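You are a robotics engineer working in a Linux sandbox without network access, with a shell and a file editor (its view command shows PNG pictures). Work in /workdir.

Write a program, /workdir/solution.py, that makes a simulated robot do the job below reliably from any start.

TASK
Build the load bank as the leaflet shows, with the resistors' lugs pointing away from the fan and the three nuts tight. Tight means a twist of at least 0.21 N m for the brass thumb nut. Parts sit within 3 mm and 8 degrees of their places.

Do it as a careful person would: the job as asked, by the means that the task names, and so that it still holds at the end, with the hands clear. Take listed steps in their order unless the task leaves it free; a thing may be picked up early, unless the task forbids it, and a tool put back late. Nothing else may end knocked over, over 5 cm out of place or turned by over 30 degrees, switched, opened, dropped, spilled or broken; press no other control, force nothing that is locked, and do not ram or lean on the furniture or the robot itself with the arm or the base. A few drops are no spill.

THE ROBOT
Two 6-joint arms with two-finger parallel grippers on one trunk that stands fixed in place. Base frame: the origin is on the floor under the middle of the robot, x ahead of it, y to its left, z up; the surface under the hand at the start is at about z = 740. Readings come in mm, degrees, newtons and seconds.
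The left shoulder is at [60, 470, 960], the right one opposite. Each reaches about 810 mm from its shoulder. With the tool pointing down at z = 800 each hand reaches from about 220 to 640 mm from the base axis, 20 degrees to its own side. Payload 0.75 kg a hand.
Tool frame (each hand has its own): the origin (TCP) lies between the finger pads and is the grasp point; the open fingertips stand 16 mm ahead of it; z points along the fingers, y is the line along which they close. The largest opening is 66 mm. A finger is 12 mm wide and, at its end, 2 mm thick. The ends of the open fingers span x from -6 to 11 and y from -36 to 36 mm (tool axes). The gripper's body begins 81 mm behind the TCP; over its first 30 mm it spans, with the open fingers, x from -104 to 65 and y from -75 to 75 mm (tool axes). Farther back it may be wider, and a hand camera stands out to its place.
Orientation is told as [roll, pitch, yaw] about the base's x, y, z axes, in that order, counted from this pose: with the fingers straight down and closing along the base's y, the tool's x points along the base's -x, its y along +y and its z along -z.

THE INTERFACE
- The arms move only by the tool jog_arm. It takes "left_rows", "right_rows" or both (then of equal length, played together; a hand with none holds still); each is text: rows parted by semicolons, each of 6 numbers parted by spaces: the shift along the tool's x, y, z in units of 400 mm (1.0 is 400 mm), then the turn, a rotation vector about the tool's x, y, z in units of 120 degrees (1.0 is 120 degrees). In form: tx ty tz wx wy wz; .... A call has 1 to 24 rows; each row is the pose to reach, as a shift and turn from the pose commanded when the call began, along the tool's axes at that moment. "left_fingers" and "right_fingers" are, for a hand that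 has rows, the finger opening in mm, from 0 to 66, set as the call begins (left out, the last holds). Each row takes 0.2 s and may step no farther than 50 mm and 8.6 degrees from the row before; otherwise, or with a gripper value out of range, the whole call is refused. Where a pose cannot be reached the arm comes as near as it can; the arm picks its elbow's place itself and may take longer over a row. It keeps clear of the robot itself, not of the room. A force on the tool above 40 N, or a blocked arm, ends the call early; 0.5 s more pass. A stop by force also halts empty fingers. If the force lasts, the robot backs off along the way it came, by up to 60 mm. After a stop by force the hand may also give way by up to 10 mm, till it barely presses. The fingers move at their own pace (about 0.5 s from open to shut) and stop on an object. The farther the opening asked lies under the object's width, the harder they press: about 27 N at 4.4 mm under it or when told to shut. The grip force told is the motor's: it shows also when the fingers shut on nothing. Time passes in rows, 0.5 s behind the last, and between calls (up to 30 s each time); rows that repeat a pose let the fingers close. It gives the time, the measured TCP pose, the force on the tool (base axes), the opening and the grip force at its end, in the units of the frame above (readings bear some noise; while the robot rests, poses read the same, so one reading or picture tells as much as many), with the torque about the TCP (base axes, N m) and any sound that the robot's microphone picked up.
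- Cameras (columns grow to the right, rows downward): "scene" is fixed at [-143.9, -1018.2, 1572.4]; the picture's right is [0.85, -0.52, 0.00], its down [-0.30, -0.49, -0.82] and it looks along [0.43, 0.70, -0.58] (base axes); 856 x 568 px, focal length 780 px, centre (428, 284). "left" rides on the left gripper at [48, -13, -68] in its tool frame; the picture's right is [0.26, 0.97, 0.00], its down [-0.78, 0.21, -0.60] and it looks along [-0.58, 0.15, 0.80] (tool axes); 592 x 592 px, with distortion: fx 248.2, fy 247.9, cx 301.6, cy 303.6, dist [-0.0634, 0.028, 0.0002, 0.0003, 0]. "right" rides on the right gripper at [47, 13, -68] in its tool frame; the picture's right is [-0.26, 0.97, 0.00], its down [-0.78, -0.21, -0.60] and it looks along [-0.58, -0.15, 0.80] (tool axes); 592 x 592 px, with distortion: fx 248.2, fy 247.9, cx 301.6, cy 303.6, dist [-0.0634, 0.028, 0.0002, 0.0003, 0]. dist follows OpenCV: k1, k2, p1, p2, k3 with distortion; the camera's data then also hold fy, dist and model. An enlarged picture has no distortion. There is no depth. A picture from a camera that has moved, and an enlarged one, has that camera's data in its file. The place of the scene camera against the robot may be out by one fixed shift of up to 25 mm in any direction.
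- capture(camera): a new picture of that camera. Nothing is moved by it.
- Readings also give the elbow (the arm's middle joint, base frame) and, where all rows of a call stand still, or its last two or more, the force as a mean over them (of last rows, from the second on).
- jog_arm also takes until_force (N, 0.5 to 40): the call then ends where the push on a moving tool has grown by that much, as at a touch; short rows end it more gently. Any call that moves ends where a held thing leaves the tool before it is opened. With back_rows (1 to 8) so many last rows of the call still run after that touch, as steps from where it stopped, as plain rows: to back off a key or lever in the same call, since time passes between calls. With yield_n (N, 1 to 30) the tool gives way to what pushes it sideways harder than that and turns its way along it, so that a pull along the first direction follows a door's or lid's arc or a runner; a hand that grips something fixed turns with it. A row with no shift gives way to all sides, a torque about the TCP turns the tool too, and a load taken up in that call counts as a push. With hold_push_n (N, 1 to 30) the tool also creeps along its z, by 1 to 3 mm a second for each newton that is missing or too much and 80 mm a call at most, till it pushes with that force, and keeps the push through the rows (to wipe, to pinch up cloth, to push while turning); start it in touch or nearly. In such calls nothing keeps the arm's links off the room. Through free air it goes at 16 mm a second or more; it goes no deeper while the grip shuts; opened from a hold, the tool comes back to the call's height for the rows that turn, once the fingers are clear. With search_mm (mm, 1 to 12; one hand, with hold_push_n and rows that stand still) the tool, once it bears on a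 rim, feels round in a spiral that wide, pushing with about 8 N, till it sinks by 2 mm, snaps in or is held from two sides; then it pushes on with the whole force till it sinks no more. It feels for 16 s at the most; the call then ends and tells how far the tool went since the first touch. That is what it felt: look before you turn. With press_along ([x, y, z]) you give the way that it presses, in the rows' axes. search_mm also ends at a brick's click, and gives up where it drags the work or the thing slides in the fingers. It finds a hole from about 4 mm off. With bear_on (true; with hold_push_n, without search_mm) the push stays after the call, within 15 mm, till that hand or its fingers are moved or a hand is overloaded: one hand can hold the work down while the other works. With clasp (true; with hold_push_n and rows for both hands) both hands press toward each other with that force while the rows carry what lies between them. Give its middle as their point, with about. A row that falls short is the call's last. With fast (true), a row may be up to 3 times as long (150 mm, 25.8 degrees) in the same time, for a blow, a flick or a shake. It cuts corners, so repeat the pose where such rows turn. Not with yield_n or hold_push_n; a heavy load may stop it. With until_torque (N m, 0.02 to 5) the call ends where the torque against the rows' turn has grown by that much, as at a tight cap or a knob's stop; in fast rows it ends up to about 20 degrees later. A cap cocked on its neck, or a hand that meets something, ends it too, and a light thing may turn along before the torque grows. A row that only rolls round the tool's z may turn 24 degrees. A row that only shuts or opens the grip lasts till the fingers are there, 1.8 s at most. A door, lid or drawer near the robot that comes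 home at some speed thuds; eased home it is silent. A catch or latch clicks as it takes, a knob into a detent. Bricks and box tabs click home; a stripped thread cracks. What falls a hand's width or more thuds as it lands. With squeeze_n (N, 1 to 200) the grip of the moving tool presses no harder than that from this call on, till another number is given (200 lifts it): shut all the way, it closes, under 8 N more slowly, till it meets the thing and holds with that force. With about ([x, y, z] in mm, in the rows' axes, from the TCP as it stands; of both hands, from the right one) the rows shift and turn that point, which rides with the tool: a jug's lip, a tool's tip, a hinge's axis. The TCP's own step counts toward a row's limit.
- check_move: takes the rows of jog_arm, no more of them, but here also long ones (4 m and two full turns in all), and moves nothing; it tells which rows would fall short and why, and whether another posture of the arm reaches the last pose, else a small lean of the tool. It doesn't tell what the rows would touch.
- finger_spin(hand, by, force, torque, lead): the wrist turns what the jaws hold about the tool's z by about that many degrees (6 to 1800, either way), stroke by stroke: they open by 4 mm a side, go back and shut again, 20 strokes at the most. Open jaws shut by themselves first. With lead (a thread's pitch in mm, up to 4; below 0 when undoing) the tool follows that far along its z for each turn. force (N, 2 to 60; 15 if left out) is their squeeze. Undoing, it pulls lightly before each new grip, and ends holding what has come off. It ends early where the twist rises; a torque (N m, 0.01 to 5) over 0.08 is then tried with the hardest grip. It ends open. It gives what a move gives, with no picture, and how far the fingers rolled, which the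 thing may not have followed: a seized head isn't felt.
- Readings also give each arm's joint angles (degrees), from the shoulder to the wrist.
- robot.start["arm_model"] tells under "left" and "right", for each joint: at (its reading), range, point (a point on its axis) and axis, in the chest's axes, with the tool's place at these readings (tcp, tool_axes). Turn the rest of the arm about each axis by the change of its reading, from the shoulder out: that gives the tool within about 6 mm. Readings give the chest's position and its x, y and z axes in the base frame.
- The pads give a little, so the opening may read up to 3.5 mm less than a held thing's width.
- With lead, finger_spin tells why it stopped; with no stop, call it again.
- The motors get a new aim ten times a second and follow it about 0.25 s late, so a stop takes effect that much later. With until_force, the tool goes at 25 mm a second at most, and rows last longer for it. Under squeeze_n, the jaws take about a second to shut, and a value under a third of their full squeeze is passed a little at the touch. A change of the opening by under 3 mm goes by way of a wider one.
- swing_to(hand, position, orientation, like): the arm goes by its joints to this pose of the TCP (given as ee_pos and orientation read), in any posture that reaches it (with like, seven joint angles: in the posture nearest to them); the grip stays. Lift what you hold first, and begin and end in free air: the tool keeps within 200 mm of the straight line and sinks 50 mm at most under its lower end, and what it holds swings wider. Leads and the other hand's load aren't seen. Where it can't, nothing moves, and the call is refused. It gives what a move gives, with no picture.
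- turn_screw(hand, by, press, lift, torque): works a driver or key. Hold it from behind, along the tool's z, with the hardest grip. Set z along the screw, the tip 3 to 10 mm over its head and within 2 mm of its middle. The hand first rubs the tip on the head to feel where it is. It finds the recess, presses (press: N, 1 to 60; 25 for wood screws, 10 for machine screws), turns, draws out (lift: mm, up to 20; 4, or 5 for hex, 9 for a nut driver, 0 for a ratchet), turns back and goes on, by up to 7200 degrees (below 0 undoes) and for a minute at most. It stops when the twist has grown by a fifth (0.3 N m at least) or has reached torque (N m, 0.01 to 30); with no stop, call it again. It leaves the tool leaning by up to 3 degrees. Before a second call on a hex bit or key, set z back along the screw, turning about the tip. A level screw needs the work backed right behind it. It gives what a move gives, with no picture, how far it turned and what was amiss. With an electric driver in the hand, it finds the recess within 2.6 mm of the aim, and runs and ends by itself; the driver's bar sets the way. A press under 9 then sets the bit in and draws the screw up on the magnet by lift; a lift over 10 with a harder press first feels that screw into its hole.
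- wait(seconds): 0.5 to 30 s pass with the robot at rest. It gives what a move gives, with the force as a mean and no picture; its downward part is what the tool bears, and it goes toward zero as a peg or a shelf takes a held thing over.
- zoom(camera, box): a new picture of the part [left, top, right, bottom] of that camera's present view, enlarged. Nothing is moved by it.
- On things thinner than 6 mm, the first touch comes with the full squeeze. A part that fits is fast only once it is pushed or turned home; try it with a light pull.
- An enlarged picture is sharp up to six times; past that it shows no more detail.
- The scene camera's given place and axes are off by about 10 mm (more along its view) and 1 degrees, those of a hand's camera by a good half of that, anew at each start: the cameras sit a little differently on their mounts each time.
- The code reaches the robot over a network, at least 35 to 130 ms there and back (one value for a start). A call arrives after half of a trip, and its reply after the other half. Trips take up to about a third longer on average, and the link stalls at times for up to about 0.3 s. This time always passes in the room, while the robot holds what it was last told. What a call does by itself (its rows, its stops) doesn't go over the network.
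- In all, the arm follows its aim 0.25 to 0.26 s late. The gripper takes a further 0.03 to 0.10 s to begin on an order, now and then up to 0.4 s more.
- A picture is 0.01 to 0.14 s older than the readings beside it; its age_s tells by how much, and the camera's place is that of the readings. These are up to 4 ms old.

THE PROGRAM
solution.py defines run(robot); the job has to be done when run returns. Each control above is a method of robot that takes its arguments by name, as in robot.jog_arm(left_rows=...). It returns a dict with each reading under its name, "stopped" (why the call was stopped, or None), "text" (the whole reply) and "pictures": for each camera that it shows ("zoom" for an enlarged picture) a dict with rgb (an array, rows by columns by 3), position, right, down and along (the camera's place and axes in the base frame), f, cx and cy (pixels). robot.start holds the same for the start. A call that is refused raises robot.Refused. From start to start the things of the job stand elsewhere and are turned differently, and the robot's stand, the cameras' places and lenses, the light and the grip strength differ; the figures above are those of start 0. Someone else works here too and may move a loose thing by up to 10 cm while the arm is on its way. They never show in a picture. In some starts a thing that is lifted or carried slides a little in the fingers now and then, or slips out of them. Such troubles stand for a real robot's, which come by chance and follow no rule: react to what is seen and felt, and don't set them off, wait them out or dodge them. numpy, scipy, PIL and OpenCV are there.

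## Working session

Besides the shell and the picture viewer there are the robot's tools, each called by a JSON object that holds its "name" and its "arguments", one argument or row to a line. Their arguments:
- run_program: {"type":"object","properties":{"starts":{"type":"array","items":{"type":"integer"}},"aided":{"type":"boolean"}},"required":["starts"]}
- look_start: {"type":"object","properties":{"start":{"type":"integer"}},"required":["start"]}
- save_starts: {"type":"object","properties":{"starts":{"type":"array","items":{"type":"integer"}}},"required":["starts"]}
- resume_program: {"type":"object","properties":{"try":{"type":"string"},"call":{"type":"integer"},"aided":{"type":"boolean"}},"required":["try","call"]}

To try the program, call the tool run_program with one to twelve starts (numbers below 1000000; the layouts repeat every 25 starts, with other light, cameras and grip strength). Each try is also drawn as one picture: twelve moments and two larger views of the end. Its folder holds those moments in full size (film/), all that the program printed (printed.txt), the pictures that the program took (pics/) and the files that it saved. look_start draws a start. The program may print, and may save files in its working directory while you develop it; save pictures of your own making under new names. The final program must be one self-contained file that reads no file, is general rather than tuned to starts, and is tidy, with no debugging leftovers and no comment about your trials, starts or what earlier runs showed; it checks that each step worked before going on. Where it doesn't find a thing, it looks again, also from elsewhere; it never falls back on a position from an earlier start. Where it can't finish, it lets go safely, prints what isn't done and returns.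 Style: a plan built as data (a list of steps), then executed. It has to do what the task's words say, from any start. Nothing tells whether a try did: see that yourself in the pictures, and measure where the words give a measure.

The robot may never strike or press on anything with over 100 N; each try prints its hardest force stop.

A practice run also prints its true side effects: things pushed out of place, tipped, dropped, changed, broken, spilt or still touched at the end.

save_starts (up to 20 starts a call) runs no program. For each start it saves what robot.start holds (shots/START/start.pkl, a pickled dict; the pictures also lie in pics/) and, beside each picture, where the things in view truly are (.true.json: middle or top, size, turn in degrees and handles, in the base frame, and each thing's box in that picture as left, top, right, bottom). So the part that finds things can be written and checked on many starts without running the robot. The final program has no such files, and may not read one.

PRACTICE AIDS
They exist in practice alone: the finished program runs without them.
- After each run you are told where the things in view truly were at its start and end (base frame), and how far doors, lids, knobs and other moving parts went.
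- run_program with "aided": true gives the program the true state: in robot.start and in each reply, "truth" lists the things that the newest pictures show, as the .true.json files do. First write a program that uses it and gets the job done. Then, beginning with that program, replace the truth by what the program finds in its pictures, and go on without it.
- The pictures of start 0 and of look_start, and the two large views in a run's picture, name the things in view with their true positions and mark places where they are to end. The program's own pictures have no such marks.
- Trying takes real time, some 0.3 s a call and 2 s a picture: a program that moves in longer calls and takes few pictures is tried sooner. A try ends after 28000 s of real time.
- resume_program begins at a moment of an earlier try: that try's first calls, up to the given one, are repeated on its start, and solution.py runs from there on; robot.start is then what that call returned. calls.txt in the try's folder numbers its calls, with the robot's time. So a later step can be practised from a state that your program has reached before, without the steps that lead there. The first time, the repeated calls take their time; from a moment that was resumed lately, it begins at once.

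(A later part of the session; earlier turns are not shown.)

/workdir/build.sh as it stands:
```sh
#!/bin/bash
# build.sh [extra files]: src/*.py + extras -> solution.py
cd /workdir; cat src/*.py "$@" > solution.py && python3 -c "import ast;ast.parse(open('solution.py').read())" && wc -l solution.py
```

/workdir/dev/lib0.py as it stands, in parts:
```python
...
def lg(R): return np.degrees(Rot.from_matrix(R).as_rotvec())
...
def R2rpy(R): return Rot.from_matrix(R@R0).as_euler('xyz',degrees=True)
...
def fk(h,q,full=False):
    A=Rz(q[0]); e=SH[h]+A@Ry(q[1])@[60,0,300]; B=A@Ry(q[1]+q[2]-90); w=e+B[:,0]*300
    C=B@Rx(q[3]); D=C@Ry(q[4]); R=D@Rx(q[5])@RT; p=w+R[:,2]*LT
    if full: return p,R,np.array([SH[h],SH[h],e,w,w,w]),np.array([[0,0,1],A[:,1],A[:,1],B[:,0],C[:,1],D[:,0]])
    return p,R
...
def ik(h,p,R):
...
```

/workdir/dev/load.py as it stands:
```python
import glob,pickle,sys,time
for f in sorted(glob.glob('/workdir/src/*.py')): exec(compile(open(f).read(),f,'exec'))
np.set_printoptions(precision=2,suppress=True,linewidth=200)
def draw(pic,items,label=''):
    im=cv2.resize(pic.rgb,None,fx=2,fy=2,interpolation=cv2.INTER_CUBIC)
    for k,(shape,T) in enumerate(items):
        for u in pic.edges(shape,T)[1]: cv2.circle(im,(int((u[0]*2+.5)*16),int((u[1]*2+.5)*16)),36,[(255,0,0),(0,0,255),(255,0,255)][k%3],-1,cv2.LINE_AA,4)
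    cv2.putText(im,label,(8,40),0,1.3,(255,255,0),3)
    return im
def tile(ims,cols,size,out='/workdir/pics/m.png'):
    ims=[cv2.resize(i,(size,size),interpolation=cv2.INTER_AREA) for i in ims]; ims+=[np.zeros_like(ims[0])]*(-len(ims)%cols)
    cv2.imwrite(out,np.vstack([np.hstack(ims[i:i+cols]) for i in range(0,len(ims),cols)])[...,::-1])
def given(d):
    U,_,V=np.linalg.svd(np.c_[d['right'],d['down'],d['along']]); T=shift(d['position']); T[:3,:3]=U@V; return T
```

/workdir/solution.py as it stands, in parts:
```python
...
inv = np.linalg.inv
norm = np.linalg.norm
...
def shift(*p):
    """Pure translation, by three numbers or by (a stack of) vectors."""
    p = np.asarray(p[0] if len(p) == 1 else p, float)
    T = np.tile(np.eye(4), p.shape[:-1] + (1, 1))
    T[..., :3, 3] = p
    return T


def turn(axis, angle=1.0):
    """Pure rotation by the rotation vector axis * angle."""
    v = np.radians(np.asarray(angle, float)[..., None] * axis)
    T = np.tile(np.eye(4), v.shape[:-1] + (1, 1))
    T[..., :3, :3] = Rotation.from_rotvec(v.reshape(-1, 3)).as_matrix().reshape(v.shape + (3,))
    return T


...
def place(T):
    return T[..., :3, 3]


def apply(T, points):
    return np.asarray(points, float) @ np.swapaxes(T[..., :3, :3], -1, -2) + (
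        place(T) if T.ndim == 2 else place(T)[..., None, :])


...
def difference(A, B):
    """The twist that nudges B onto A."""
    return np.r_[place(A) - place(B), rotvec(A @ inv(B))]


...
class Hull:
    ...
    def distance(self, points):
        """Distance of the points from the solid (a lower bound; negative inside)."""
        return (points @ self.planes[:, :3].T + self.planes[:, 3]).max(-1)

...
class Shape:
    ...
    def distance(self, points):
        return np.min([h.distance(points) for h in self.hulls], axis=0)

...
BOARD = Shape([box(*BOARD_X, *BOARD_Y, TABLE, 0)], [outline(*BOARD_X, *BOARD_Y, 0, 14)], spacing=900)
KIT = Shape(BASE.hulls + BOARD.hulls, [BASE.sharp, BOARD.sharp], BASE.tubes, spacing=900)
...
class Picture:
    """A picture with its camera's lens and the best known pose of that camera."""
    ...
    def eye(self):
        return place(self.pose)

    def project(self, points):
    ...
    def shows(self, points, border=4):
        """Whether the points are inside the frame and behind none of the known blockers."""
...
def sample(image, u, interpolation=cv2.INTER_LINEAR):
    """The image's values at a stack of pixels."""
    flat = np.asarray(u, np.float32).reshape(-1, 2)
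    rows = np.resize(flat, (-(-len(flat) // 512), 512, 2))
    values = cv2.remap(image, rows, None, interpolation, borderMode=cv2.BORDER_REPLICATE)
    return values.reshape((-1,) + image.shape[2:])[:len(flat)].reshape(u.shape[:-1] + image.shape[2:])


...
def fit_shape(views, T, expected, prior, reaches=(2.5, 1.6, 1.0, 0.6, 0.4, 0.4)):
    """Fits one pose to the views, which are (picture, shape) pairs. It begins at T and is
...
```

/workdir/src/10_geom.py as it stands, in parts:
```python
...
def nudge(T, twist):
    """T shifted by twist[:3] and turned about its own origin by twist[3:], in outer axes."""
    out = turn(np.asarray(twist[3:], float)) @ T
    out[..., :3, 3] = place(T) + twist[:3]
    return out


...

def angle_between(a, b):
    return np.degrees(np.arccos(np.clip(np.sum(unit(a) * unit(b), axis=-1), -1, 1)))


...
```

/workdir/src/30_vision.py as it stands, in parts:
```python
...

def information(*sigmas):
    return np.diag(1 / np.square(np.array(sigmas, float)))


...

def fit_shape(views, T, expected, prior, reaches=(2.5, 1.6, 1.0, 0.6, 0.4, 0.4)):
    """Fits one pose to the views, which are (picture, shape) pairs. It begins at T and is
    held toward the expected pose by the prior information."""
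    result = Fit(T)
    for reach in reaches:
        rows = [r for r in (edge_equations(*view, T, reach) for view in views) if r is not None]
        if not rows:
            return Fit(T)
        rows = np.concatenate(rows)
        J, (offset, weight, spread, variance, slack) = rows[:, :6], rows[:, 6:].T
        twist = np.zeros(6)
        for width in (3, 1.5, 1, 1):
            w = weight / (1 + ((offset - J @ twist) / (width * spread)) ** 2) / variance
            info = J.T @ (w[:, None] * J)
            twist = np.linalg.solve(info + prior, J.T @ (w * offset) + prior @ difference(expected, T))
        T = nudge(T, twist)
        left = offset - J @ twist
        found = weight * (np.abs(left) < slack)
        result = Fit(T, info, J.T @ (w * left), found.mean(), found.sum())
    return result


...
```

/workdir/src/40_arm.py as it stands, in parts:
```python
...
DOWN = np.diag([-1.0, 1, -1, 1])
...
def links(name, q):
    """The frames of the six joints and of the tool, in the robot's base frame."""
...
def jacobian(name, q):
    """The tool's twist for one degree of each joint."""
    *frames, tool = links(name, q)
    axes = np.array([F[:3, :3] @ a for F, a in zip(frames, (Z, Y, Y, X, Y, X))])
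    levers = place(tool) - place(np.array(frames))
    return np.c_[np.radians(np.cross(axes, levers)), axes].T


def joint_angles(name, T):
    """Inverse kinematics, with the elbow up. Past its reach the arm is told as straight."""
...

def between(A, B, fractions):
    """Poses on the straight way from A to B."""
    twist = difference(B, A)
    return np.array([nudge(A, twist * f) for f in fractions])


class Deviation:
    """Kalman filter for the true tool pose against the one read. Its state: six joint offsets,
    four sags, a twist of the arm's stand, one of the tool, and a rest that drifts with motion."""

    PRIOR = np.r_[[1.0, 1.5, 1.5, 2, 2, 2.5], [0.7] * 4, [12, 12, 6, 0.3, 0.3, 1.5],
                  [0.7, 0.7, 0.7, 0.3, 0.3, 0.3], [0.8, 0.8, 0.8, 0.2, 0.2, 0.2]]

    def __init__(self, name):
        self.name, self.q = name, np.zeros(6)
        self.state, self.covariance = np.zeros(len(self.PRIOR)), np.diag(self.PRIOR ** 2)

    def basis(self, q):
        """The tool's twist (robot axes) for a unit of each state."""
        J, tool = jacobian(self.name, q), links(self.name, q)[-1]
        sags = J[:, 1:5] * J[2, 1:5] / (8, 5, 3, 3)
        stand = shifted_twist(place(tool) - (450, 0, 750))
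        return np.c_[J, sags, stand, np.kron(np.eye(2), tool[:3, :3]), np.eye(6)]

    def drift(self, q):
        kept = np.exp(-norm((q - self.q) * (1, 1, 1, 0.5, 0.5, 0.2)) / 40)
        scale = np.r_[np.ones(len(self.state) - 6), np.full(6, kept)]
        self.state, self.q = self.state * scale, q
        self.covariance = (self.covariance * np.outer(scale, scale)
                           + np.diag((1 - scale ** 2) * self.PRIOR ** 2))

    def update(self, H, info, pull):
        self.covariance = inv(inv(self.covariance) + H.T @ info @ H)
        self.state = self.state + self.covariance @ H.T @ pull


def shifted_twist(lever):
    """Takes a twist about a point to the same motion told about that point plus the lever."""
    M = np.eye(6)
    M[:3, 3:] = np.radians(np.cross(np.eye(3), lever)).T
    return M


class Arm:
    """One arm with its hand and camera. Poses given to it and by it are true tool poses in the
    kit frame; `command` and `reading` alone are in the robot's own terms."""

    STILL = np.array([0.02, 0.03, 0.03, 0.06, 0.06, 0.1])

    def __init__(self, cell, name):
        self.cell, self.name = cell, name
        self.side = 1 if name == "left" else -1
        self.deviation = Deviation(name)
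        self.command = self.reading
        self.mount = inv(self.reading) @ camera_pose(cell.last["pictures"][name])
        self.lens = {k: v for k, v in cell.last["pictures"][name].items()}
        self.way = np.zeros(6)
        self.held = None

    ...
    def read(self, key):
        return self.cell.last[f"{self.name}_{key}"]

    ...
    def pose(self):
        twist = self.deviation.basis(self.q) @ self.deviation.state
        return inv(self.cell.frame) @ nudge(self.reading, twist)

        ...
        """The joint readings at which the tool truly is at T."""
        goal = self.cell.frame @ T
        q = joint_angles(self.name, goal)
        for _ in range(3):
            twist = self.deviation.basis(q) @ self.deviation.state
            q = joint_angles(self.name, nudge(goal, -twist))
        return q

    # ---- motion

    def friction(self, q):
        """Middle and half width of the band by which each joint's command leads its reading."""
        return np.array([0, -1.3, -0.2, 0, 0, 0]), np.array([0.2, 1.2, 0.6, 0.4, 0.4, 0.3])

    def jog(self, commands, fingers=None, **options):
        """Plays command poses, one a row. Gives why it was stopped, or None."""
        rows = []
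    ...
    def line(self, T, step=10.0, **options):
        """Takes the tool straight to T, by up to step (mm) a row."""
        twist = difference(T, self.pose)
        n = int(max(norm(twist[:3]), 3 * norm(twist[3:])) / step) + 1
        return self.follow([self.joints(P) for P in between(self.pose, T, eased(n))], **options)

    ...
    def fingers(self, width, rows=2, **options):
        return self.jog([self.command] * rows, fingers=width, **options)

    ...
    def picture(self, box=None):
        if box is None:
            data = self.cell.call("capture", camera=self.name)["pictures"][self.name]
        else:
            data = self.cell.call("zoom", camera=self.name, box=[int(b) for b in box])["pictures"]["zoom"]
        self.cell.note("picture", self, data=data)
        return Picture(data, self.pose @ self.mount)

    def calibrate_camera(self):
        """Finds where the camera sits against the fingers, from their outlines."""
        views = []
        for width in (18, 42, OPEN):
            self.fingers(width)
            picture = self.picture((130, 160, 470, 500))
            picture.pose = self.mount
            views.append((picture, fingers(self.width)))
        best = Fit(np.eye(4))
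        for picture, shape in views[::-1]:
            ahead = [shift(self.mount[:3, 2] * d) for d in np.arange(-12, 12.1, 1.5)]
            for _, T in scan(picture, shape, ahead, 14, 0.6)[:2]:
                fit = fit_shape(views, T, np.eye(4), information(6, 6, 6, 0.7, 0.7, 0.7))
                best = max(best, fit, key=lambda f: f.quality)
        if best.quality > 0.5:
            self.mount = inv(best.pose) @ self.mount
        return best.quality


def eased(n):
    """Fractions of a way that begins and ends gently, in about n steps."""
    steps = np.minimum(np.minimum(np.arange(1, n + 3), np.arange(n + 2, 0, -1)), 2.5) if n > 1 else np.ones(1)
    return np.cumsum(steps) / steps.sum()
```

```bash
cd /workdir && cat > dev/a13.py <<'E'
import sys,pickle,glob; sys.path.insert(0,'/workdir/dev')
from lib0 import *
for f in ['/workdir/runs/005_start4/log.pkl']+sorted(glob.glob('/workdir/runs/006*/log.pkl')):
  L=pickle.load(open(f,'rb'))
  for h in('right','left'):
    E=[];M=[]
    for e in L:
        if e['h']!=h: continue
        p,R=fk(h,e['q']); E.append(np.r_[e['pose'][0]-p,lg(e['pose'][1]@R.T)])
        if 'pic' in e and e['cam']==h:
            d=e['pic']; C=np.c_[d['right'],d['down'],d['along']]; U,_,V=np.linalg.svd(C); C=U@V
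            M.append(np.r_[e['pose'][1].T@(d['position']-e['pose'][0]),lg(e['pose'][1].T@C)])
    if E: print(f[-18:-8],h,len(E),np.mean(E,0),np.std(E,0),np.std(M,0) if M else '')
L=pickle.load(open('/workdir/runs/005_start4/log.pkl','rb'))
for e in L[:7]+[e for e in L if e['tag'].startswith('j0')]: print(e['tag'],e['pose'][0],R2rpy(e['pose'][1]),e['q'],ik('right',*e['cmd'])[0].round(2))
E
python3 dev/a13.py
```

```text
005_start4 right 157 [-0.22 -0.21  0.1  -0.01 -0.04 -0.05] [0.22 0.3  0.32 0.05 0.05 0.05] 
006_start0 right 23 [-0.36 -0.12  0.09 -0.01 -0.02 -0.04] [0.24 0.22 0.33 0.06 0.06 0.04] [0.32 0.23 0.22 0.03 0.05 0.03]
006_start0 left 16 [ 0.03  0.22  0.16 -0.03  0.    0.07] [0.25 0.24 0.34 0.06 0.04 0.04] [0.25 0.27 0.2  0.05 0.04 0.02]
06_start25 right 23 [-0.3  -0.12  0.28  0.02 -0.05 -0.05] [0.17 0.19 0.27 0.04 0.04 0.05] [0.26 0.25 0.12 0.04 0.05 0.04]
06_start25 left 16 [-0.13  0.07  0.3  -0.05  0.    0.02] [0.31 0.28 0.34 0.07 0.05 0.03] [0.2  0.3  0.33 0.03 0.05 0.03]
06_start50 right 23 [-0.36 -0.2   0.17 -0.   -0.02 -0.04] [0.21 0.31 0.27 0.05 0.04 0.06] [0.23 0.28 0.2  0.07 0.03 0.03]
06_start50 left 16 [-0.36  0.05  0.24 -0.01 -0.01 -0.  ] [0.32 0.27 0.33 0.06 0.08 0.04] [0.49 0.19 0.23 0.08 0.06 0.09]
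swing [ 476.2 -200.5  953.7] [-0.2  0.5  0. ] [32.9 29.6 67.7  0.2 83.2 32.8] 32.74
wait [ 477.1 -200.4  953.3] [-0.2  0.6  0. ] [32.8 29.9 67.3  0.2 83.5 32.8] 32.74
wait [ 477.3 -200.4  953.4] [-0.2  0.6 -0.1] [32.8 29.9 67.2  0.2 83.5 32.8] 32.74
wait [ 477.6 -200.3  953.6] [-0.2  0.6 -0.1] [32.8 30.  67.1  0.2 83.5 32.8] 32.74
wait [ 478.  -200.3  953.7] [-0.2  0.5 -0.1] [32.8 30.  67.   0.2 83.6 32.8] 32.74
wait [ 478.4 -200.3  953.7] [-0.2  0.5 -0.1] [32.7 30.1 66.9  0.2 83.6 32.8] 32.74
wait [ 478.7 -200.4  953.2] [-0.2  0.6 -0.1] [32.7 30.2 66.8  0.1 83.7 32.8] 32.74
j0 [ 478.2 -199.7  953.2] [-0.2  0.6  0. ] [32.8 30.2 66.8  0.1 83.7 32.8] 32.99
j0 [ 476.8 -197.9  953.2] [-0.3  0.6  0.3] [33.1 30.2 66.8  0.1 83.7 32.8] 33.24
j0 [ 475.4 -196.5  953.3] [-0.4  0.8  0.5] [33.3 30.2 66.7  0.1 83.9 32.8] 33.49
j0 [ 473.8 -194.7  953.2] [-0.4  0.8  0.7] [33.6 30.2 66.7  0.1 84.  32.8] 33.74
j0 [ 472.6 -193.6  953.4] [-0.5  0.9  0.9] [33.8 30.2 66.7  0.1 84.2 32.8] 33.99
j0 [ 471.4 -191.5  953.7] [-0.5  0.9  1.2] [34.  30.3 66.6  0.1 84.2 32.8] 34.24
j0 [ 463.7 -180.4  953.5] [-0.5  0.9  2.8] [35.6 30.2 66.6  0.1 84.2 32.8] 35.74
j0w [ 463.2 -179.7  953.8] [-0.5  0.9  2.9] [35.7 30.3 66.6  0.1 84.2 32.8] 35.74
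j0w [ 463.4 -179.5  953.8] [-0.5  0.8  2.9] [35.7 30.3 66.5  0.1 84.2 32.8] 35.74
j0w [ 463.7 -179.2  953.8] [-0.5  0.8  2.9] [35.7 30.4 66.4  0.1 84.2 32.8] 35.74
j0 [ 464.1 -179.5  953.7] [-0.5  0.8  2.9] [35.7 30.4 66.4  0.1 84.2 32.7] 35.49
j0 [ 464.5 -180.9  953.5] [-0.5  0.9  2.7] [35.5 30.4 66.4  0.1 84.4 32.8] 35.24
j0 [ 466.  -182.8  953.9] [-0.6  1.   2.4] [35.3 30.4 66.3  0.1 84.5 32.8] 34.99
j0 [ 467.5 -185.3  954.1] [-0.4  1.   2. ] [34.9 30.4 66.2  0.2 84.5 32.8] 34.74
j0 [ 469.  -186.6  953.9] [-0.4  1.   1.9] [34.6 30.4 66.2  0.2 84.5 32.7] 34.49
j0 [ 470.5 -188.9  953.8] [-0.7  0.8  1.6] [34.4 30.5 66.2 -0.1 84.4 32.8] 34.24
j0 [ 471.5 -190.1  953.8] [-0.5  0.9  1.5] [34.2 30.5 66.2  0.1 84.4 32.6] 33.99
j0 [ 473.1 -192.3  953.5] [-0.4  1.   1.2] [33.8 30.5 66.2  0.2 84.4 32.5] 33.74
j0 [ 474.2 -194.   953.8] [-0.4  1.   1. ] [33.6 30.5 66.2  0.2 84.4 32.5] 33.49
j0 [ 475.  -194.8  953.5] [-0.7  0.8  0.8] [33.6 30.5 66.2 -0.1 84.4 32.7] 33.24
j0 [ 489.7 -217.6  953.3] [-0.5  0.9 -2.4] [30.4 30.6 66.1  0.1 84.4 32.7] 30.24
j0w [ 489.9 -217.9  953.1] [-0.5  0.9 -2.4] [30.4 30.6 66.2  0.1 84.3 32.7] 30.24
j0w [ 489.9 -218.   952.8] [-0.5  0.9 -2.4] [30.3 30.6 66.2  0.1 84.3 32.7] 30.24
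j0w [ 490.  -218.2  952.6] [-0.5  1.  -2.4] [30.3 30.7 66.2  0.1 84.3 32.7] 30.24
j0 [ 479.9 -202.   952.4] [-0.6  0.9 -0.3] [32.5 30.6 66.2  0.  84.3 32.7] 32.74
```

```bash
cd /workdir && cat > dev/a14.py <<'E'
exec(open('/workdir/dev/load.py').read())
L=pickle.load(open(f'/workdir/runs/008_start{sys.argv[1]}/log.pkl','rb'))
tile([e['data']['rgb'] for e in L if e['kind']=='picture' and e['tag']=='survey'],4,480)
E
python3 dev/a14.py 11
```

```text
(no output)
```

View /workdir/pics/m.png

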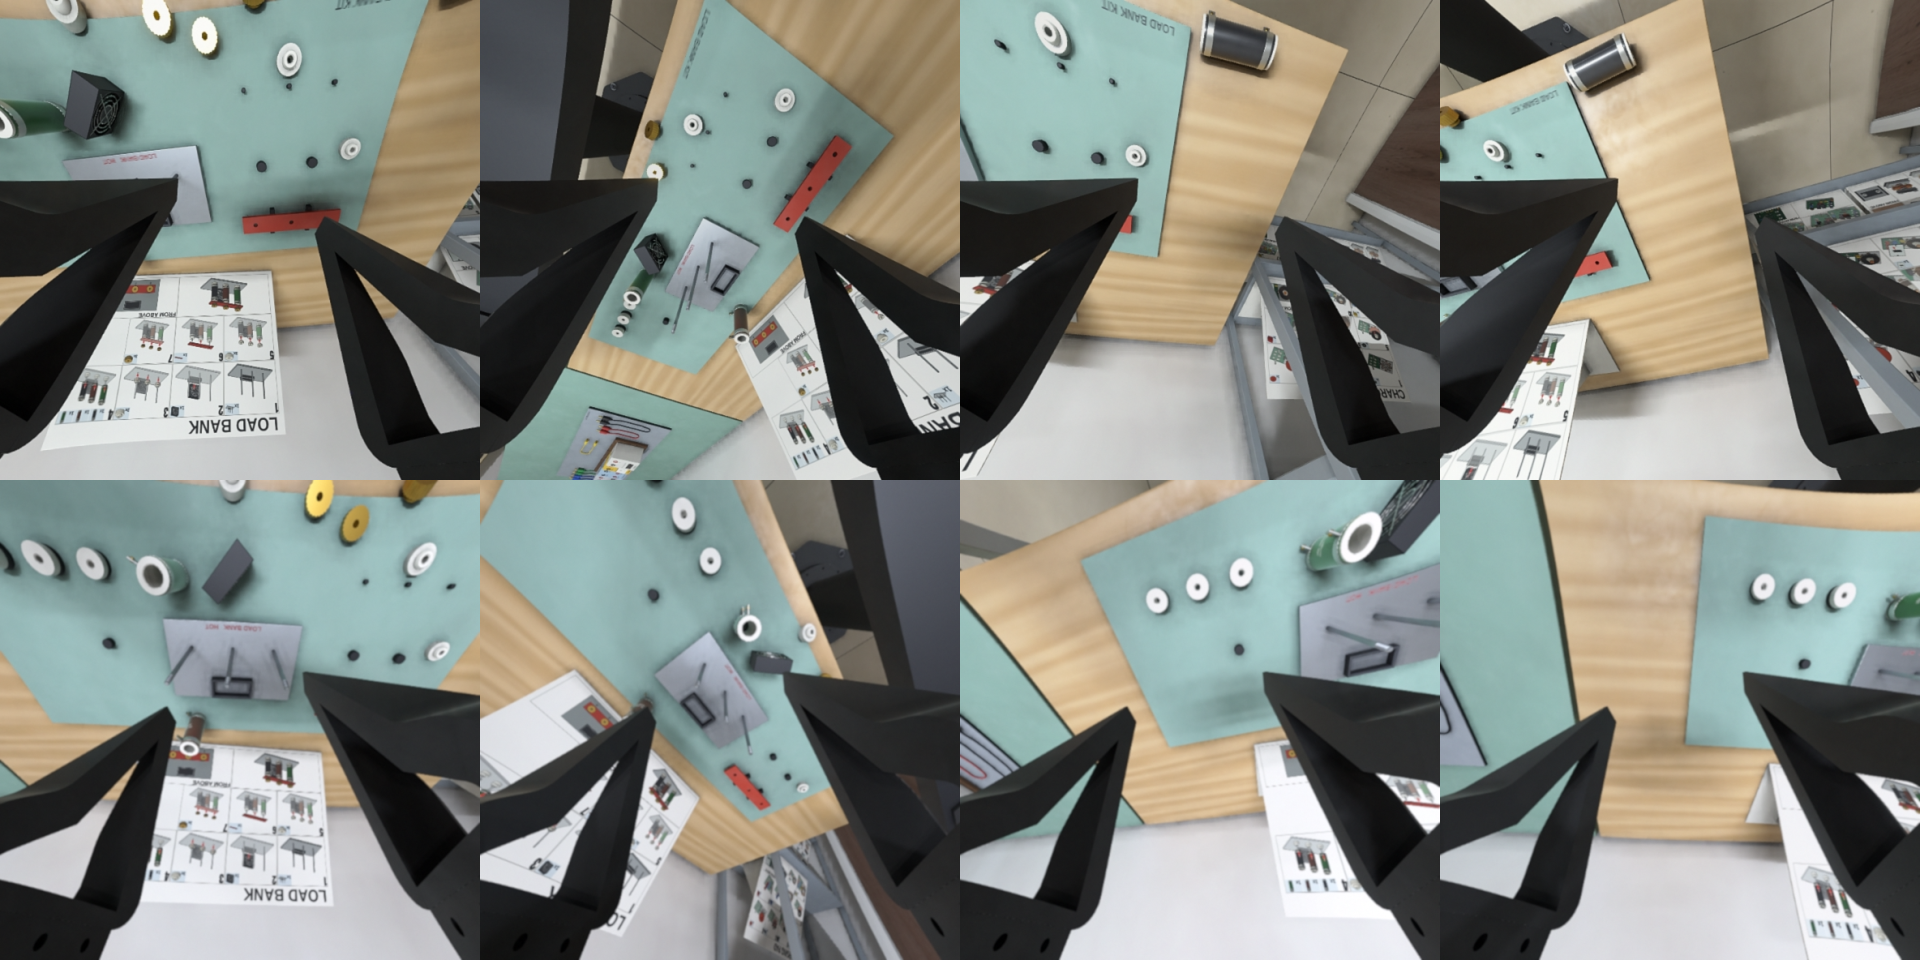

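```bash
cd /workdir
cat > src/35_survey.py <<'E'


# ======================================================================================
# Finding things: colours in plan views tell where to look closely.
# ======================================================================================

def step_up(x, low, high):
    return np.clip((x - low) / (high - low), 0, 1)


def plan_grid(xs, ys, z, pitch):
    x, y = np.meshgrid(np.arange(*xs, pitch), np.arange(*ys, pitch), indexing="ij")
    return np.stack([x, y, np.full(x.shape, float(z))], -1)


def visible(picture, points):
    return picture.shows(points.reshape(-1, 3), 1).reshape(points.shape[:-1])


def find_kit(picture):
    """The kit's rough pose: a pale green board, with a hole in it where the base stands."""
    pitch = 5.0
    grid = plan_grid((0, 1000), (-900, 900), 752, pitch)
    red, green, blue = np.moveaxis(np.log(sample(picture.rgb, picture.project(grid)) + 4.0), -1, 0)
    board = step_up(green - red, 0.10, 0.20) * step_up(blue - red, 0.02, 0.12)
    evidence = ((board - 0.5) * visible(picture, grid)).astype(np.float32)
    best = -np.inf, None
    patch = plan_grid((-300, 301), (-480, 481), 0, pitch)
    for yaw in range(-24, 25, 3):
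        local = apply(turn(Z, -yaw), patch)
        local[..., 2] = 0
        edge = BOARD.hulls[0].distance(local + (0, 0, -4))
        plate = (np.abs(local[..., 0]) < 65) & (np.abs(local[..., 1]) < 105)
        kernel = np.where(plate, -2, np.where(edge < 0, 1, np.where(edge < 40, -2, 0)))
        scores = cv2.filter2D(evidence, -1, kernel.astype(np.float32), borderType=cv2.BORDER_CONSTANT)
        index = np.unravel_index(np.argmax(scores), scores.shape)
        if scores[index] > best[0]:
            best = scores[index], shift(grid[index] - 4 * Z) @ turn(Z, yaw)
    return best[1] if best[0] > 1500 else None
E
python3 - <<'E'
s=open('/workdir/src/40_arm.py').read()
s=s.replace('''        self.cell.note("picture", self, data=data)
        return Picture(data, self.pose @ self.mount)
''','''        self.cell.note("picture", self, data=data)
        return self.aimed(Picture(data, self.mount))

    def aimed(self, picture):
        """Gives the newest picture its camera's pose, and the fingers that block its view."""
        picture.pose = self.pose @ self.mount
        picture.blockers = [(fingers(self.width), self.pose, 1.5)] + picture.blockers[1:]
        return picture

    def register(self, picture, rough=False):
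        """Learns from the kit in the picture where the tool truly is."""
        axes = np.kron(np.eye(2), self.cell.frame[:3, :3].T)
        H = -shifted_twist(-place(self.pose)) @ axes @ self.deviation.basis(self.q)
        prior = inv(H @ self.deviation.covariance @ H.T)
        reaches = (30, 24, 18, 13, 9, 6) * rough + (4, 2.5, 1.6, 1.0, 0.6, 0.4, 0.4)
        fit = fit_shape([(picture, KIT)], np.eye(4), np.eye(4), prior, reaches)
        if fit.quality > 0.45 and fit.count > 25:
            self.deviation.update(H, fit.info, fit.info @ difference(fit.pose, np.eye(4)) + fit.pull)
            self.aimed(picture)
        return fit
''')
s=s.replace("            picture.pose = self.mount\n","            picture.pose, picture.blockers = self.mount, []\n")
open('/workdir/src/40_arm.py','w').write(s)
E
cat > dev/replay.py <<'E'
exec(open('/workdir/dev/load.py').read())
class Mock:
    def __init__(s,run):
        s.L=pickle.load(open(f'/workdir/runs/{run}/log.pkl','rb')); s.frame=np.eye(4); s.last={'pictures':{}}; s.arms={}
        for h in('left','right'):
            e=[e for e in s.L if e['h']==h and e['kind']=='picture'][0]; s.set(e); s.last['pictures'][h]=e['data']; s.arms[h]=Arm(s,h)
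    def set(s,e):
        h=e['h']; T=e['reading']; s.last[h+'_ee_pos']=place(T); s.last[h+'_orientation']=Rotation.from_matrix((T@DOWN)[:3,:3]).as_euler('xyz',degrees=True); s.last[h+'_width']=e['w']
        if h in s.arms: a=s.arms[h]; a.mount=e['mount']; a.deviation.drift(a.q); return a
    def note(s,*a,**k): pass
def truth_of(st):
    import json; T={}
    for f in glob.glob(f'/workdir/shots/{st}/pics/*.true.json'):
        for t in json.load(open(f))['things']: T[(t['name'],tuple(t['centre']))]=t
    return list(T.values())
E
cat > dev/a15.py <<'E'
exec(open('/workdir/dev/replay.py').read())
out={}
for st in(0,1,2,3,4,6,7,8,9,10,11,12):
    c=Mock(f'008_start{st}'); es=[e for e in c.L if e['kind']=='picture' and e['tag']=='survey']
    B=np.array([t for t in truth_of(st) if 'bank base' in t['name']][0]['centre'])-(0,0,70)
    Ks={}
    for h in('left','right'):
        e=[e for e in es if e['h']==h][1]; a=c.set(e); t=time.time(); Ks[h]=find_kit(a.aimed(Picture(e['data'],np.eye(4))))
    c.frame=between(Ks['left'],Ks['right'],[.5])[0]; line_=f'{st} '; P=[]
    for h in('left','right'):
        line_+=f"{h} {difference(Ks[h],shift(B))[[0,1,5]].round(0)} "
        eh=[e for e in es if e['h']==h]
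        for k in(1,0,2,3,1):
            a=c.set(eh[k]); p=a.aimed(Picture(eh[k]['data'],np.eye(4))); before=a.pose; f=a.register(p,rough=(k==1)); line_+='q%.2f/%d d%.1f '%(f.quality,f.count,norm(difference(a.pose,before)[:3])); P.append(p)
        P.pop(-5)
    print(line_); out[st]=(B,P)
for B,P in out.values():
    for p in P: p.blurred={}
pickle.dump(out,open('/tmp/survey.pkl','wb'))
tile([draw(p,[(KIT,np.eye(4))]) for p in out[0][1][:2]+out[0][1][4:6]],4,480)
E
python3 dev/a15.py
```

```text
Traceback (most recent call last):
  File "/workdir/dev/a15.py", line 9, in <module>
    c.frame=between(Ks['left'],Ks['right'],[.5])[0]; line_=f'{st} '; P=[]
            ~~~~~~~^^^^^^^^^^^^^^^^^^^^^^^^^^^^^
  File "/workdir/src/40_arm.py", line 58, in between
    twist = difference(B, A)
  File "/workdir/src/10_geom.py", line 61, in difference
    return np.r_[place(A) - place(B), rotvec(A @ inv(B))]
                            ~~~~~^^^
  File "/workdir/src/10_geom.py", line 44, in place
    return T[..., :3, 3]
           ~^^^^^^^^^^^^
TypeError: 'NoneType' object is not subscriptable
```

```bash
cd /workdir && cat > dev/a16.py <<'E'
exec(open('/workdir/dev/replay.py').read())
ims=[]
for st in(0,1,2,3,4,6,7,8,9,10,11,12):
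    c=Mock(f'008_start{st}'); es=[e for e in c.L if e['kind']=='picture' and e['tag']=='survey']
    ims.append(es[1+4*(st%2)]['data']['rgb'])
tile(ims,6,320)
E
python3 dev/a16.py
```

```text
(no output)
```

View /workdir/pics/m.png

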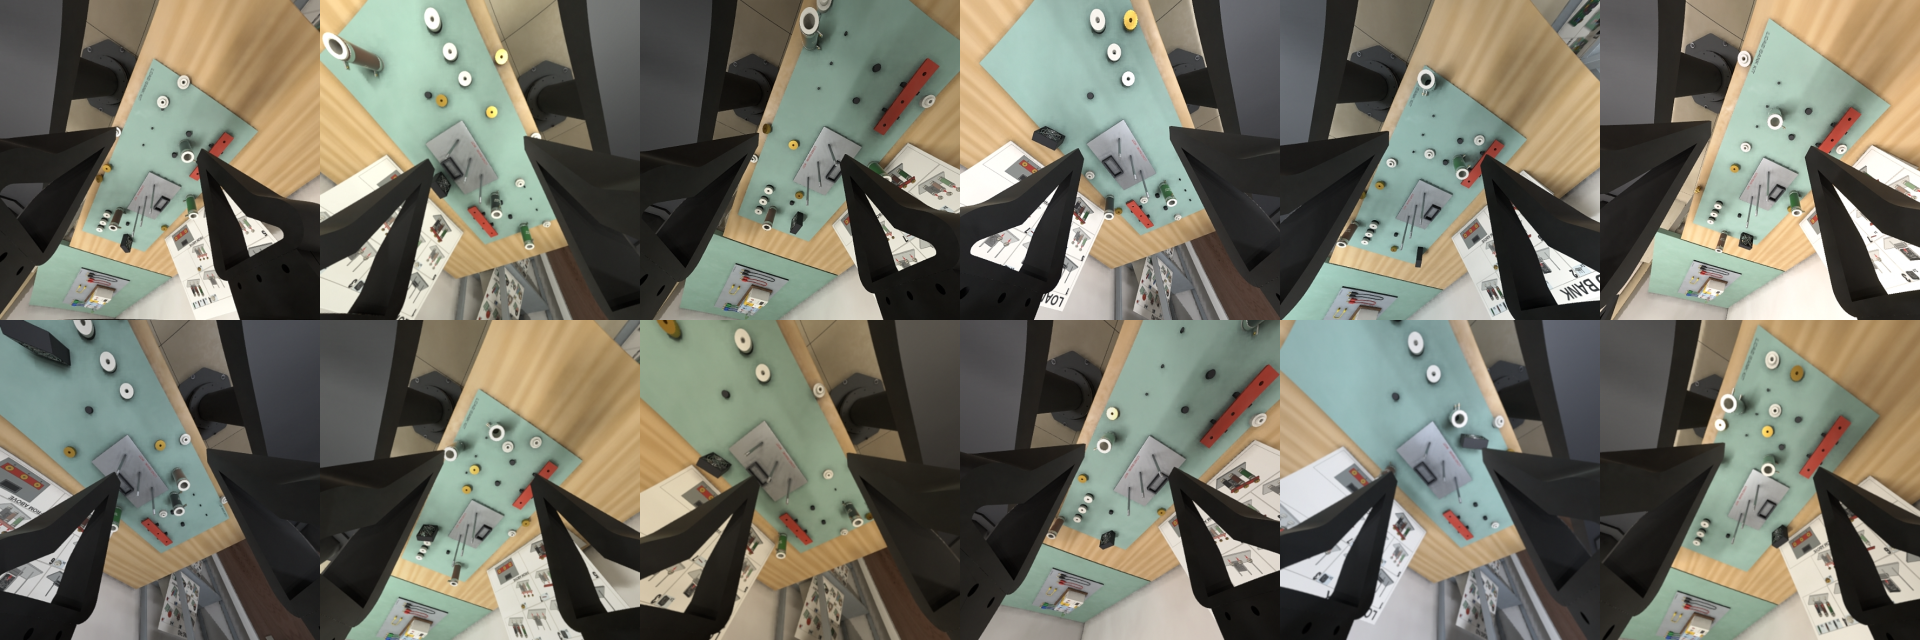

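```bash
cd /workdir && python3 - <<'E'
s=open('/workdir/src/35_survey.py').read()
s=s.replace('''def find_kit(picture):''','''def log_colours(picture, points):
    return np.log(sample(picture.rgb, picture.project(points)) + 4.0)


def board_colour(picture, points):
    """The logarithm of the commonest pale green that the picture shows at the points."""
    colours = log_colours(picture, points[visible(picture, points)])
    red, green, blue = colours.T
    colours = colours[(green - red > 0.03) & (2 * green - red - blue > 0.16) & (green > 4.2)]
    return np.median(colours, 0) if len(colours) > 200 else None


def find_kit(picture):''')
s=s.replace('''    red, green, blue = np.moveaxis(np.log(sample(picture.rgb, picture.project(grid)) + 4.0), -1, 0)
    board = step_up(green - red, 0.10, 0.20) * step_up(blue - red, 0.02, 0.12)
''','''    colour = board_colour(picture, grid)
    if colour is None:
        return None
    board = 1 - step_up(np.ptp(log_colours(picture, grid) - colour, axis=-1), 0.09, 0.18)
''')
open('/workdir/src/35_survey.py','w').write(s)
E
python3 dev/a15.py
```

```text
0 left [ 0. 10.  0.] q0.88/413 d16.6 q0.92/98 d1.0 q0.69/17 d0.0 q0.81/30 d6.2 q0.88/415 d0.4 right [10. 15. -3.] q0.91/349 d14.3 q0.92/313 d3.4 q0.95/146 d2.8 q0.92/80 d1.3 q0.91/349 d0.1 
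1 left [ 10. -25.   3.] q0.44/204 d0.0 q0.24/58 d0.0 q0.33/24 d0.0 q0.63/40 d11.7 q0.86/398 d23.5 right [ 0. 65. -6.] q0.83/353 d21.9 q0.89/352 d4.3 q0.95/126 d1.0 q1.00/63 d0.5 q0.83/354 d0.8 
2 left [ 15. -15.   3.] q0.88/363 d19.9 q0.84/286 d2.1 q0.95/101 d4.7 q0.90/71 d0.6 q0.89/365 d0.4 right [ 15. -20.  -3.] q0.85/381 d22.0 q0.88/289 d1.8 q0.94/97 d0.9 q1.00/55 d0.5 q0.85/380 d0.5 
3 left [15. 15.  3.] q0.85/373 d10.2 q0.94/259 d1.3 q0.90/121 d5.6 q0.98/65 d0.1 q0.85/374 d0.3 right [10.  0.  0.] q0.84/368 d16.2 q0.94/316 d1.1 q0.90/141 d1.2 q0.91/53 d0.8 q0.83/365 d0.2 
4 left [-20. -20.   0.] q0.56/257 d9.3 q0.88/101 d5.3 q0.75/15 d0.0 q0.04/1 d0.0 q0.65/298 d5.8 right [-15.  15.   0.] q0.84/330 d16.9 q0.94/342 d3.0 q0.91/155 d0.7 q0.95/71 d0.4 q0.84/329 d0.5 
6 left [ 5. 30.  0.] q0.85/396 d26.9 q0.94/140 d0.9 q0.73/32 d4.4 q0.59/32 d4.5 q0.86/398 d1.1 right [ 0. 15. -6.] q0.90/356 d26.6 q0.87/344 d6.0 q0.79/93 d2.9 q0.97/72 d3.3 q0.90/355 d0.9 
7 left [15. 30.  0.] q0.85/385 d20.0 q0.88/213 d1.4 q0.83/87 d1.0 q0.98/62 d0.8 q0.85/384 d0.3 right [ 30. -20.   0.] q0.89/335 d21.3 q0.87/311 d2.7 q0.93/138 d2.2 q0.97/70 d0.7 q0.89/338 d0.1 
8 left [ 10. -20.   3.] q0.85/363 d6.8 q0.96/89 d2.4 q1.00/22 d0.0 q0.94/31 d2.7 q0.84/362 d0.4 right [10.  0.  0.] q0.88/334 d19.0 q0.93/333 d1.1 q0.98/158 d1.6 q1.00/80 d0.8 q0.87/334 d0.3 
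9 left [15. 15.  0.] q0.84/368 d16.6 q0.96/152 d1.5 q0.98/64 d1.5 q0.95/47 d0.8 q0.84/368 d0.2 right [0. 5. 0.] q0.86/341 d11.7 q0.88/353 d1.2 q0.92/139 d1.4 q0.93/69 d1.1 q0.86/341 d0.2 
10 left [ 0. 15.  0.] q0.86/334 d10.6 q0.87/287 d1.2 q0.96/108 d0.5 q0.93/68 d0.5 q0.86/334 d0.3 right [ 20. -25.  -3.] q0.88/388 d4.4 q0.85/290 d3.4 q0.90/107 d3.4 q0.90/52 d2.1 q0.87/386 d0.7 
11 left [  5. -25.   3.] q0.85/383 d15.2 q0.96/130 d1.8 q1.00/37 d1.3 q0.98/48 d0.7 q0.86/385 d0.2 right [-10.   0.   0.] q0.81/348 d12.0 q0.85/326 d3.0 q0.89/202 d1.9 q0.99/76 d2.8 q0.81/348 d0.2 
12 left [ 20. -30.   3.] q0.83/374 d16.7 q0.92/125 d3.0 q1.00/36 d3.1 q0.90/45 d0.6 q0.84/377 d0.6 right [20. 10.  0.] q0.84/357 d30.7 q0.87/350 d1.3 q0.90/205 d2.0 q1.00/97 d1.7 q0.85/358 d0.5 
```

```bash
cd /workdir && python3 - <<'E'
s=open('/workdir/src/10_geom.py').read()
s=s.replace('''    out = turn(np.asarray(twist[3:], float)) @ T
    out[..., :3, 3] = place(T) + twist[:3]
    return out
''','''    twist = np.asarray(twist, float)
    out = turn(twist[..., 3:]) @ T
    out[..., :3, 3] = place(T) + twist[..., :3]
    return out
''')
s=s.replace('''def angle_between(''','''def between(A, B, fractions):
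    """Poses on the straight way from A to B."""
    return nudge(A, np.outer(fractions, difference(B, A)))


def carried(lever):
    """Takes a twist about a point to the same motion, told about that point plus the lever."""
    M = np.tile(np.eye(6), np.shape(lever)[:-1] + (1, 1))
    M[..., :3, 3:] = np.radians(np.cross(lever[..., None, :], np.eye(3)).swapaxes(-1, -2)) * -1
    return M


def both(R):
    """The rotation of a twist."""
    M = np.zeros(R.shape[:-2] + (6, 6))
    M[..., :3, :3] = M[..., 3:, 3:] = R[..., :3, :3]
    return M


def angle_between(''')
s=s.replace("np.radians(np.cross(lever[..., None, :], np.eye(3)).swapaxes(-1, -2)) * -1","np.radians(np.cross(lever[..., None, :], np.eye(3)))")
open('/workdir/src/10_geom.py','w').write(s)

s=open('/workdir/src/40_arm.py').read()
a=s.index('def between('); b=s.index('class Deviation'); s=s[:a]+s[b:]
a=s.index('def shifted_twist('); b=s.index('class Arm'); s=s[:a]+s[b:]
s=s.replace('''    axes = np.array([F[:3, :3] @ a for F, a in zip(frames, (Z, Y, Y, X, Y, X))])
    levers = place(tool) - place(np.array(frames))
    return np.c_[np.radians(np.cross(axes, levers)), axes].T
''','''    axes = np.stack([F[..., :3, k] for F, k in zip(frames, (2, 1, 1, 0, 1, 0))], -1)
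    levers = np.stack([place(tool) - place(F) for F in frames], -1)
    return np.concatenate([np.radians(np.cross(axes, levers, axis=-2)), axes], -2)
''')
a=s.index('class Deviation'); b=s.index('class Arm')
s=s[:a]+'''class Deviation:
    """Kalman filter for the true tool pose in the kit frame, against the pose that is read.
    Its state: a twist of the kit's frame, six joint offsets, four sags, a twist of the tool,
    and a rest that drifts as the arm moves."""

    PRIOR = np.r_[[30, 30, 4, 0.2, 0.2, 4], [1.0, 1.5, 1.5, 2, 2, 2.5], [0.7] * 4,
                  [0.7, 0.7, 0.7, 0.3, 0.3, 0.3], [0.8, 0.8, 0.8, 0.2, 0.2, 0.2]]

    def __init__(self, name, frame):
        self.name, self.frame, self.q = name, frame, np.zeros(6)
        self.state, self.covariance = np.zeros(len(self.PRIOR)), np.diag(self.PRIOR ** 2)

    def basis(self, q):
        """The tool's twist (robot axes) for a unit of each state."""
        J, tool = jacobian(self.name, q), links(self.name, q)[-1]
        sags = J[..., 1:5] * J[..., 2:3, 1:5] / (8, 5, 3, 3)
        return np.concatenate([carried(place(tool) - place(self.frame)), J, sags, both(tool),
                               np.broadcast_to(np.eye(6), J.shape)], -1)

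    def true(self, reading):
        twist = self.basis(joint_angles(self.name, reading)) @ self.state
        return inv(self.frame) @ nudge(reading, twist)

    def joints(self, T):
        """The joint readings at which the tool truly is at T."""
        goal = self.frame @ T
        q = joint_angles(self.name, goal)
        for _ in range(3):
            q = joint_angles(self.name, nudge(goal, -self.basis(q) @ self.state))
        return q

    def drift(self, q):
        kept = np.exp(-norm((q - self.q) * (1, 1, 1, 0.5, 0.5, 0.2)) / 40)
        scale = np.r_[np.ones(len(self.state) - 6), np.full(6, kept)]
        self.state, self.q = self.state * scale, q
        self.covariance = (self.covariance * np.outer(scale, scale)
                           + np.diag((1 - scale ** 2) * self.PRIOR ** 2))

    def effect(self):
        """How the kit seems to shift in the hand's camera for a unit of each state."""
        lever = place(self.frame) - place(links(self.name, self.q)[-1])
        return -both(self.frame).T @ carried(lever) @ self.basis(self.q)

    def update(self, fit):
        H = self.effect()
        self.covariance = inv(inv(self.covariance) + H.T @ fit.info @ H)
        pull = fit.info @ difference(fit.pose, np.eye(4)) + fit.pull
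        self.state = self.state + self.covariance @ H.T @ pull
        self.frame, self.state[:6] = nudge(self.frame, -self.state[:6]), 0


'''+s[b:]
s=s.replace("self.deviation = Deviation(name)","self.deviation = Deviation(name, np.eye(4))")
a=s.index('        twist = self.deviation.basis(self.q) @'); b=s.index('    # ---- motion')
s=s[:a]+'''        return self.deviation.true(self.reading)

    def joints(self, T):
        return self.deviation.joints(T)

'''+s[b:]
s=s.replace("[self.joints(P) for P in between(self.pose, T, eased(n))]","self.joints(between(self.pose, T, eased(n)))")
a=s.index('    def register('); b=s.index('    def calibrate_camera')
s=s[:a]+'''    def register(self, picture, rough=False):
        """Learns from the kit in the picture where the tool truly is. Tells whether it could."""
        self.deviation.drift(self.q)
        H = self.deviation.effect()
        prior = inv(H @ self.deviation.covariance @ H.T)
        views, home = [(picture, KIT)], np.eye(4)
        fit = fit_shape(views, home, home, prior, (4,) + FINE)
        for x, y, yaw in itertools.product((0, -25, 25), (0, -25, 25, -50, 50), (0, -4, 4)):
            if rough and fit.quality < 0.8:
                other = fit_shape(views, shift(x, y, 0) @ turn(Z, yaw), home, prior, ROUGH + FINE)
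                fit = max(fit, other, key=lambda f: f.quality)
        if fit.quality < 0.7 or fit.count < 30:
            return False
        self.deviation.update(fit)
        self.aimed(picture)
        return True

'''+s[b:]
open('/workdir/src/40_arm.py','w').write(s)
s=open('/workdir/src/30_vision.py').read()
s=s.replace("def information(","ROUGH, FINE = (28, 22, 16, 12, 8, 6, 4), (2.5, 1.6, 1.0, 0.6, 0.4, 0.4)\n\n\ndef information(")
s=s.replace("reaches=(2.5, 1.6, 1.0, 0.6, 0.4, 0.4)","reaches=FINE")
open('/workdir/src/30_vision.py','w').write(s)
E
cat > dev/a15.py <<'E'
exec(open('/workdir/dev/replay.py').read())
l=np.array([3.,5,7]); assert np.allclose(carried(l)@np.r_[0,0,0,1,2,3],np.r_[np.radians(np.cross([1,2,3],l)),1,2,3])
out={}
for st in(0,1,2,3,4,6,7,8,9,10,11,12):
    c=Mock(f'008_start{st}'); es=[e for e in c.L if e['kind']=='picture' and e['tag']=='survey']
    B=np.array([t for t in truth_of(st) if 'bank base' in t['name']][0]['centre'])-(0,0,70)
    line_=f'{st} '; P=[]
    for h in('left','right'):
        eh=[e for e in es if e['h']==h]; t=time.time()
        a=c.set(eh[1]); a.deviation=Deviation(h,find_kit(a.aimed(Picture(eh[1]['data'],np.eye(4)))))
        for k in(1,1,0,2,3,0,1,2,3):
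            a=c.set(eh[k]); p=a.aimed(Picture(eh[k]['data'],np.eye(4))); before=a.pose; f=a.register(p,rough=(k==1)); line_+='%s%.1f '%('' if f else 'X',norm(difference(a.pose,before)[:3])); P.append(p)
        del P[-9:-4]
        line_+=f"{difference(a.deviation.frame,shift(B)).round(0)[[0,1,2,5]]} {time.time()-t:.0f}s | "
    print(line_); out[st]=(B,P)
for B,P in out.values():
    for p in P: p.blurred={}
pickle.dump(out,open('/tmp/survey.pkl','wb'))
tile([draw(p,[(KIT,np.eye(4))]) for p in out[0][1][:2]+out[0][1][4:6]],4,480)
E
python3 dev/a15.py
```

```text
0 7.9 0.1 1.3 X0.0 0.4 0.4 0.3 X0.0 0.1 [ 6.  0.  2. -0.] 1s | 22.0 0.2 4.0 3.7 2.4 0.6 0.4 0.7 0.5 [  6. -21.   1.  -3.] 1s | 
1 26.2 0.2 1.6 1.3 0.2 0.4 0.4 0.2 0.2 [4. 6. 0. 1.] 1s | 76.2 X0.0 7.1 X0.0 X0.0 0.7 2.9 3.1 2.1 [  5. -17.  -0.  -2.] 4s | 
2 18.7 0.2 2.5 X0.0 X0.0 0.5 0.4 X0.0 X0.0 [4. 9. 0. 2.] 1s | 13.7 0.1 4.6 3.9 1.1 0.4 0.3 0.4 0.1 [ 18. -14.  -1.  -2.] 1s | 
3 13.8 0.2 1.7 X0.0 X0.0 0.4 0.3 X0.0 X0.0 [10.  3.  1.  2.] 1s | 10.1 0.0 2.1 1.8 1.6 0.4 0.1 0.4 0.5 [ 3. -2. -2. -0.] 1s | 
4 28.7 0.3 1.0 X0.0 X0.0 0.2 0.5 X0.0 X0.0 [-4.  1. -0. -1.] 1s | 22.2 0.4 3.8 2.2 0.9 0.4 0.2 0.3 0.2 [-4.  8.  1.  1.] 1s | 
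6 25.8 0.4 1.7 5.7 3.8 0.3 0.4 1.5 1.6 [9. 5. 5. 1.] 1s | 25.5 0.3 X0.0 X0.0 X0.0 X0.0 0.3 X0.0 X0.0 [  0. -14.  -1.  -5.] 1s | 
7 33.3 0.7 1.8 1.6 0.6 0.7 0.3 0.5 0.4 [ 7. -1. -1.  0.] 1s | 37.6 0.7 2.7 2.3 1.7 0.4 0.3 0.4 0.5 [-3.  1. -0. -0.] 1s | 
8 20.0 0.1 1.9 X0.0 1.9 0.6 0.5 X0.0 0.1 [-4.  2.  1.  0.] 1s | 10.9 0.1 0.5 1.1 1.3 0.3 0.1 0.5 0.3 [-3.  0.  1. -0.] 1s | 
9 24.9 0.3 1.8 4.0 0.7 0.7 0.3 0.6 0.3 [ 2.  2. -1.  1.] 1s | 3.9 0.0 0.9 1.2 1.5 0.5 0.3 0.7 0.3 [ 1. -3.  2. -0.] 1s | 
10 12.1 0.1 0.7 0.7 0.4 0.4 0.3 0.3 0.2 [ 4. -6.  1. -1.] 1s | 20.9 0.2 5.7 5.0 1.8 0.5 0.5 0.8 0.9 [ 23. -22.  -1.  -3.] 1s | 
11 28.3 0.4 1.2 0.6 0.6 0.4 0.2 0.4 0.4 [ 4.  5. -1.  1.] 1s | 11.7 0.1 1.5 1.2 2.6 0.3 0.2 1.0 1.5 [ 2.  2. -2.  0.] 1s | 
12 26.7 0.3 2.6 3.4 0.7 0.8 0.5 0.1 0.2 [1. 6. 1. 1.] 1s | 21.4 0.3 1.6 1.3 2.1 0.4 0.3 0.7 0.9 [-5. -0. -2. -0.] 1s | 
```

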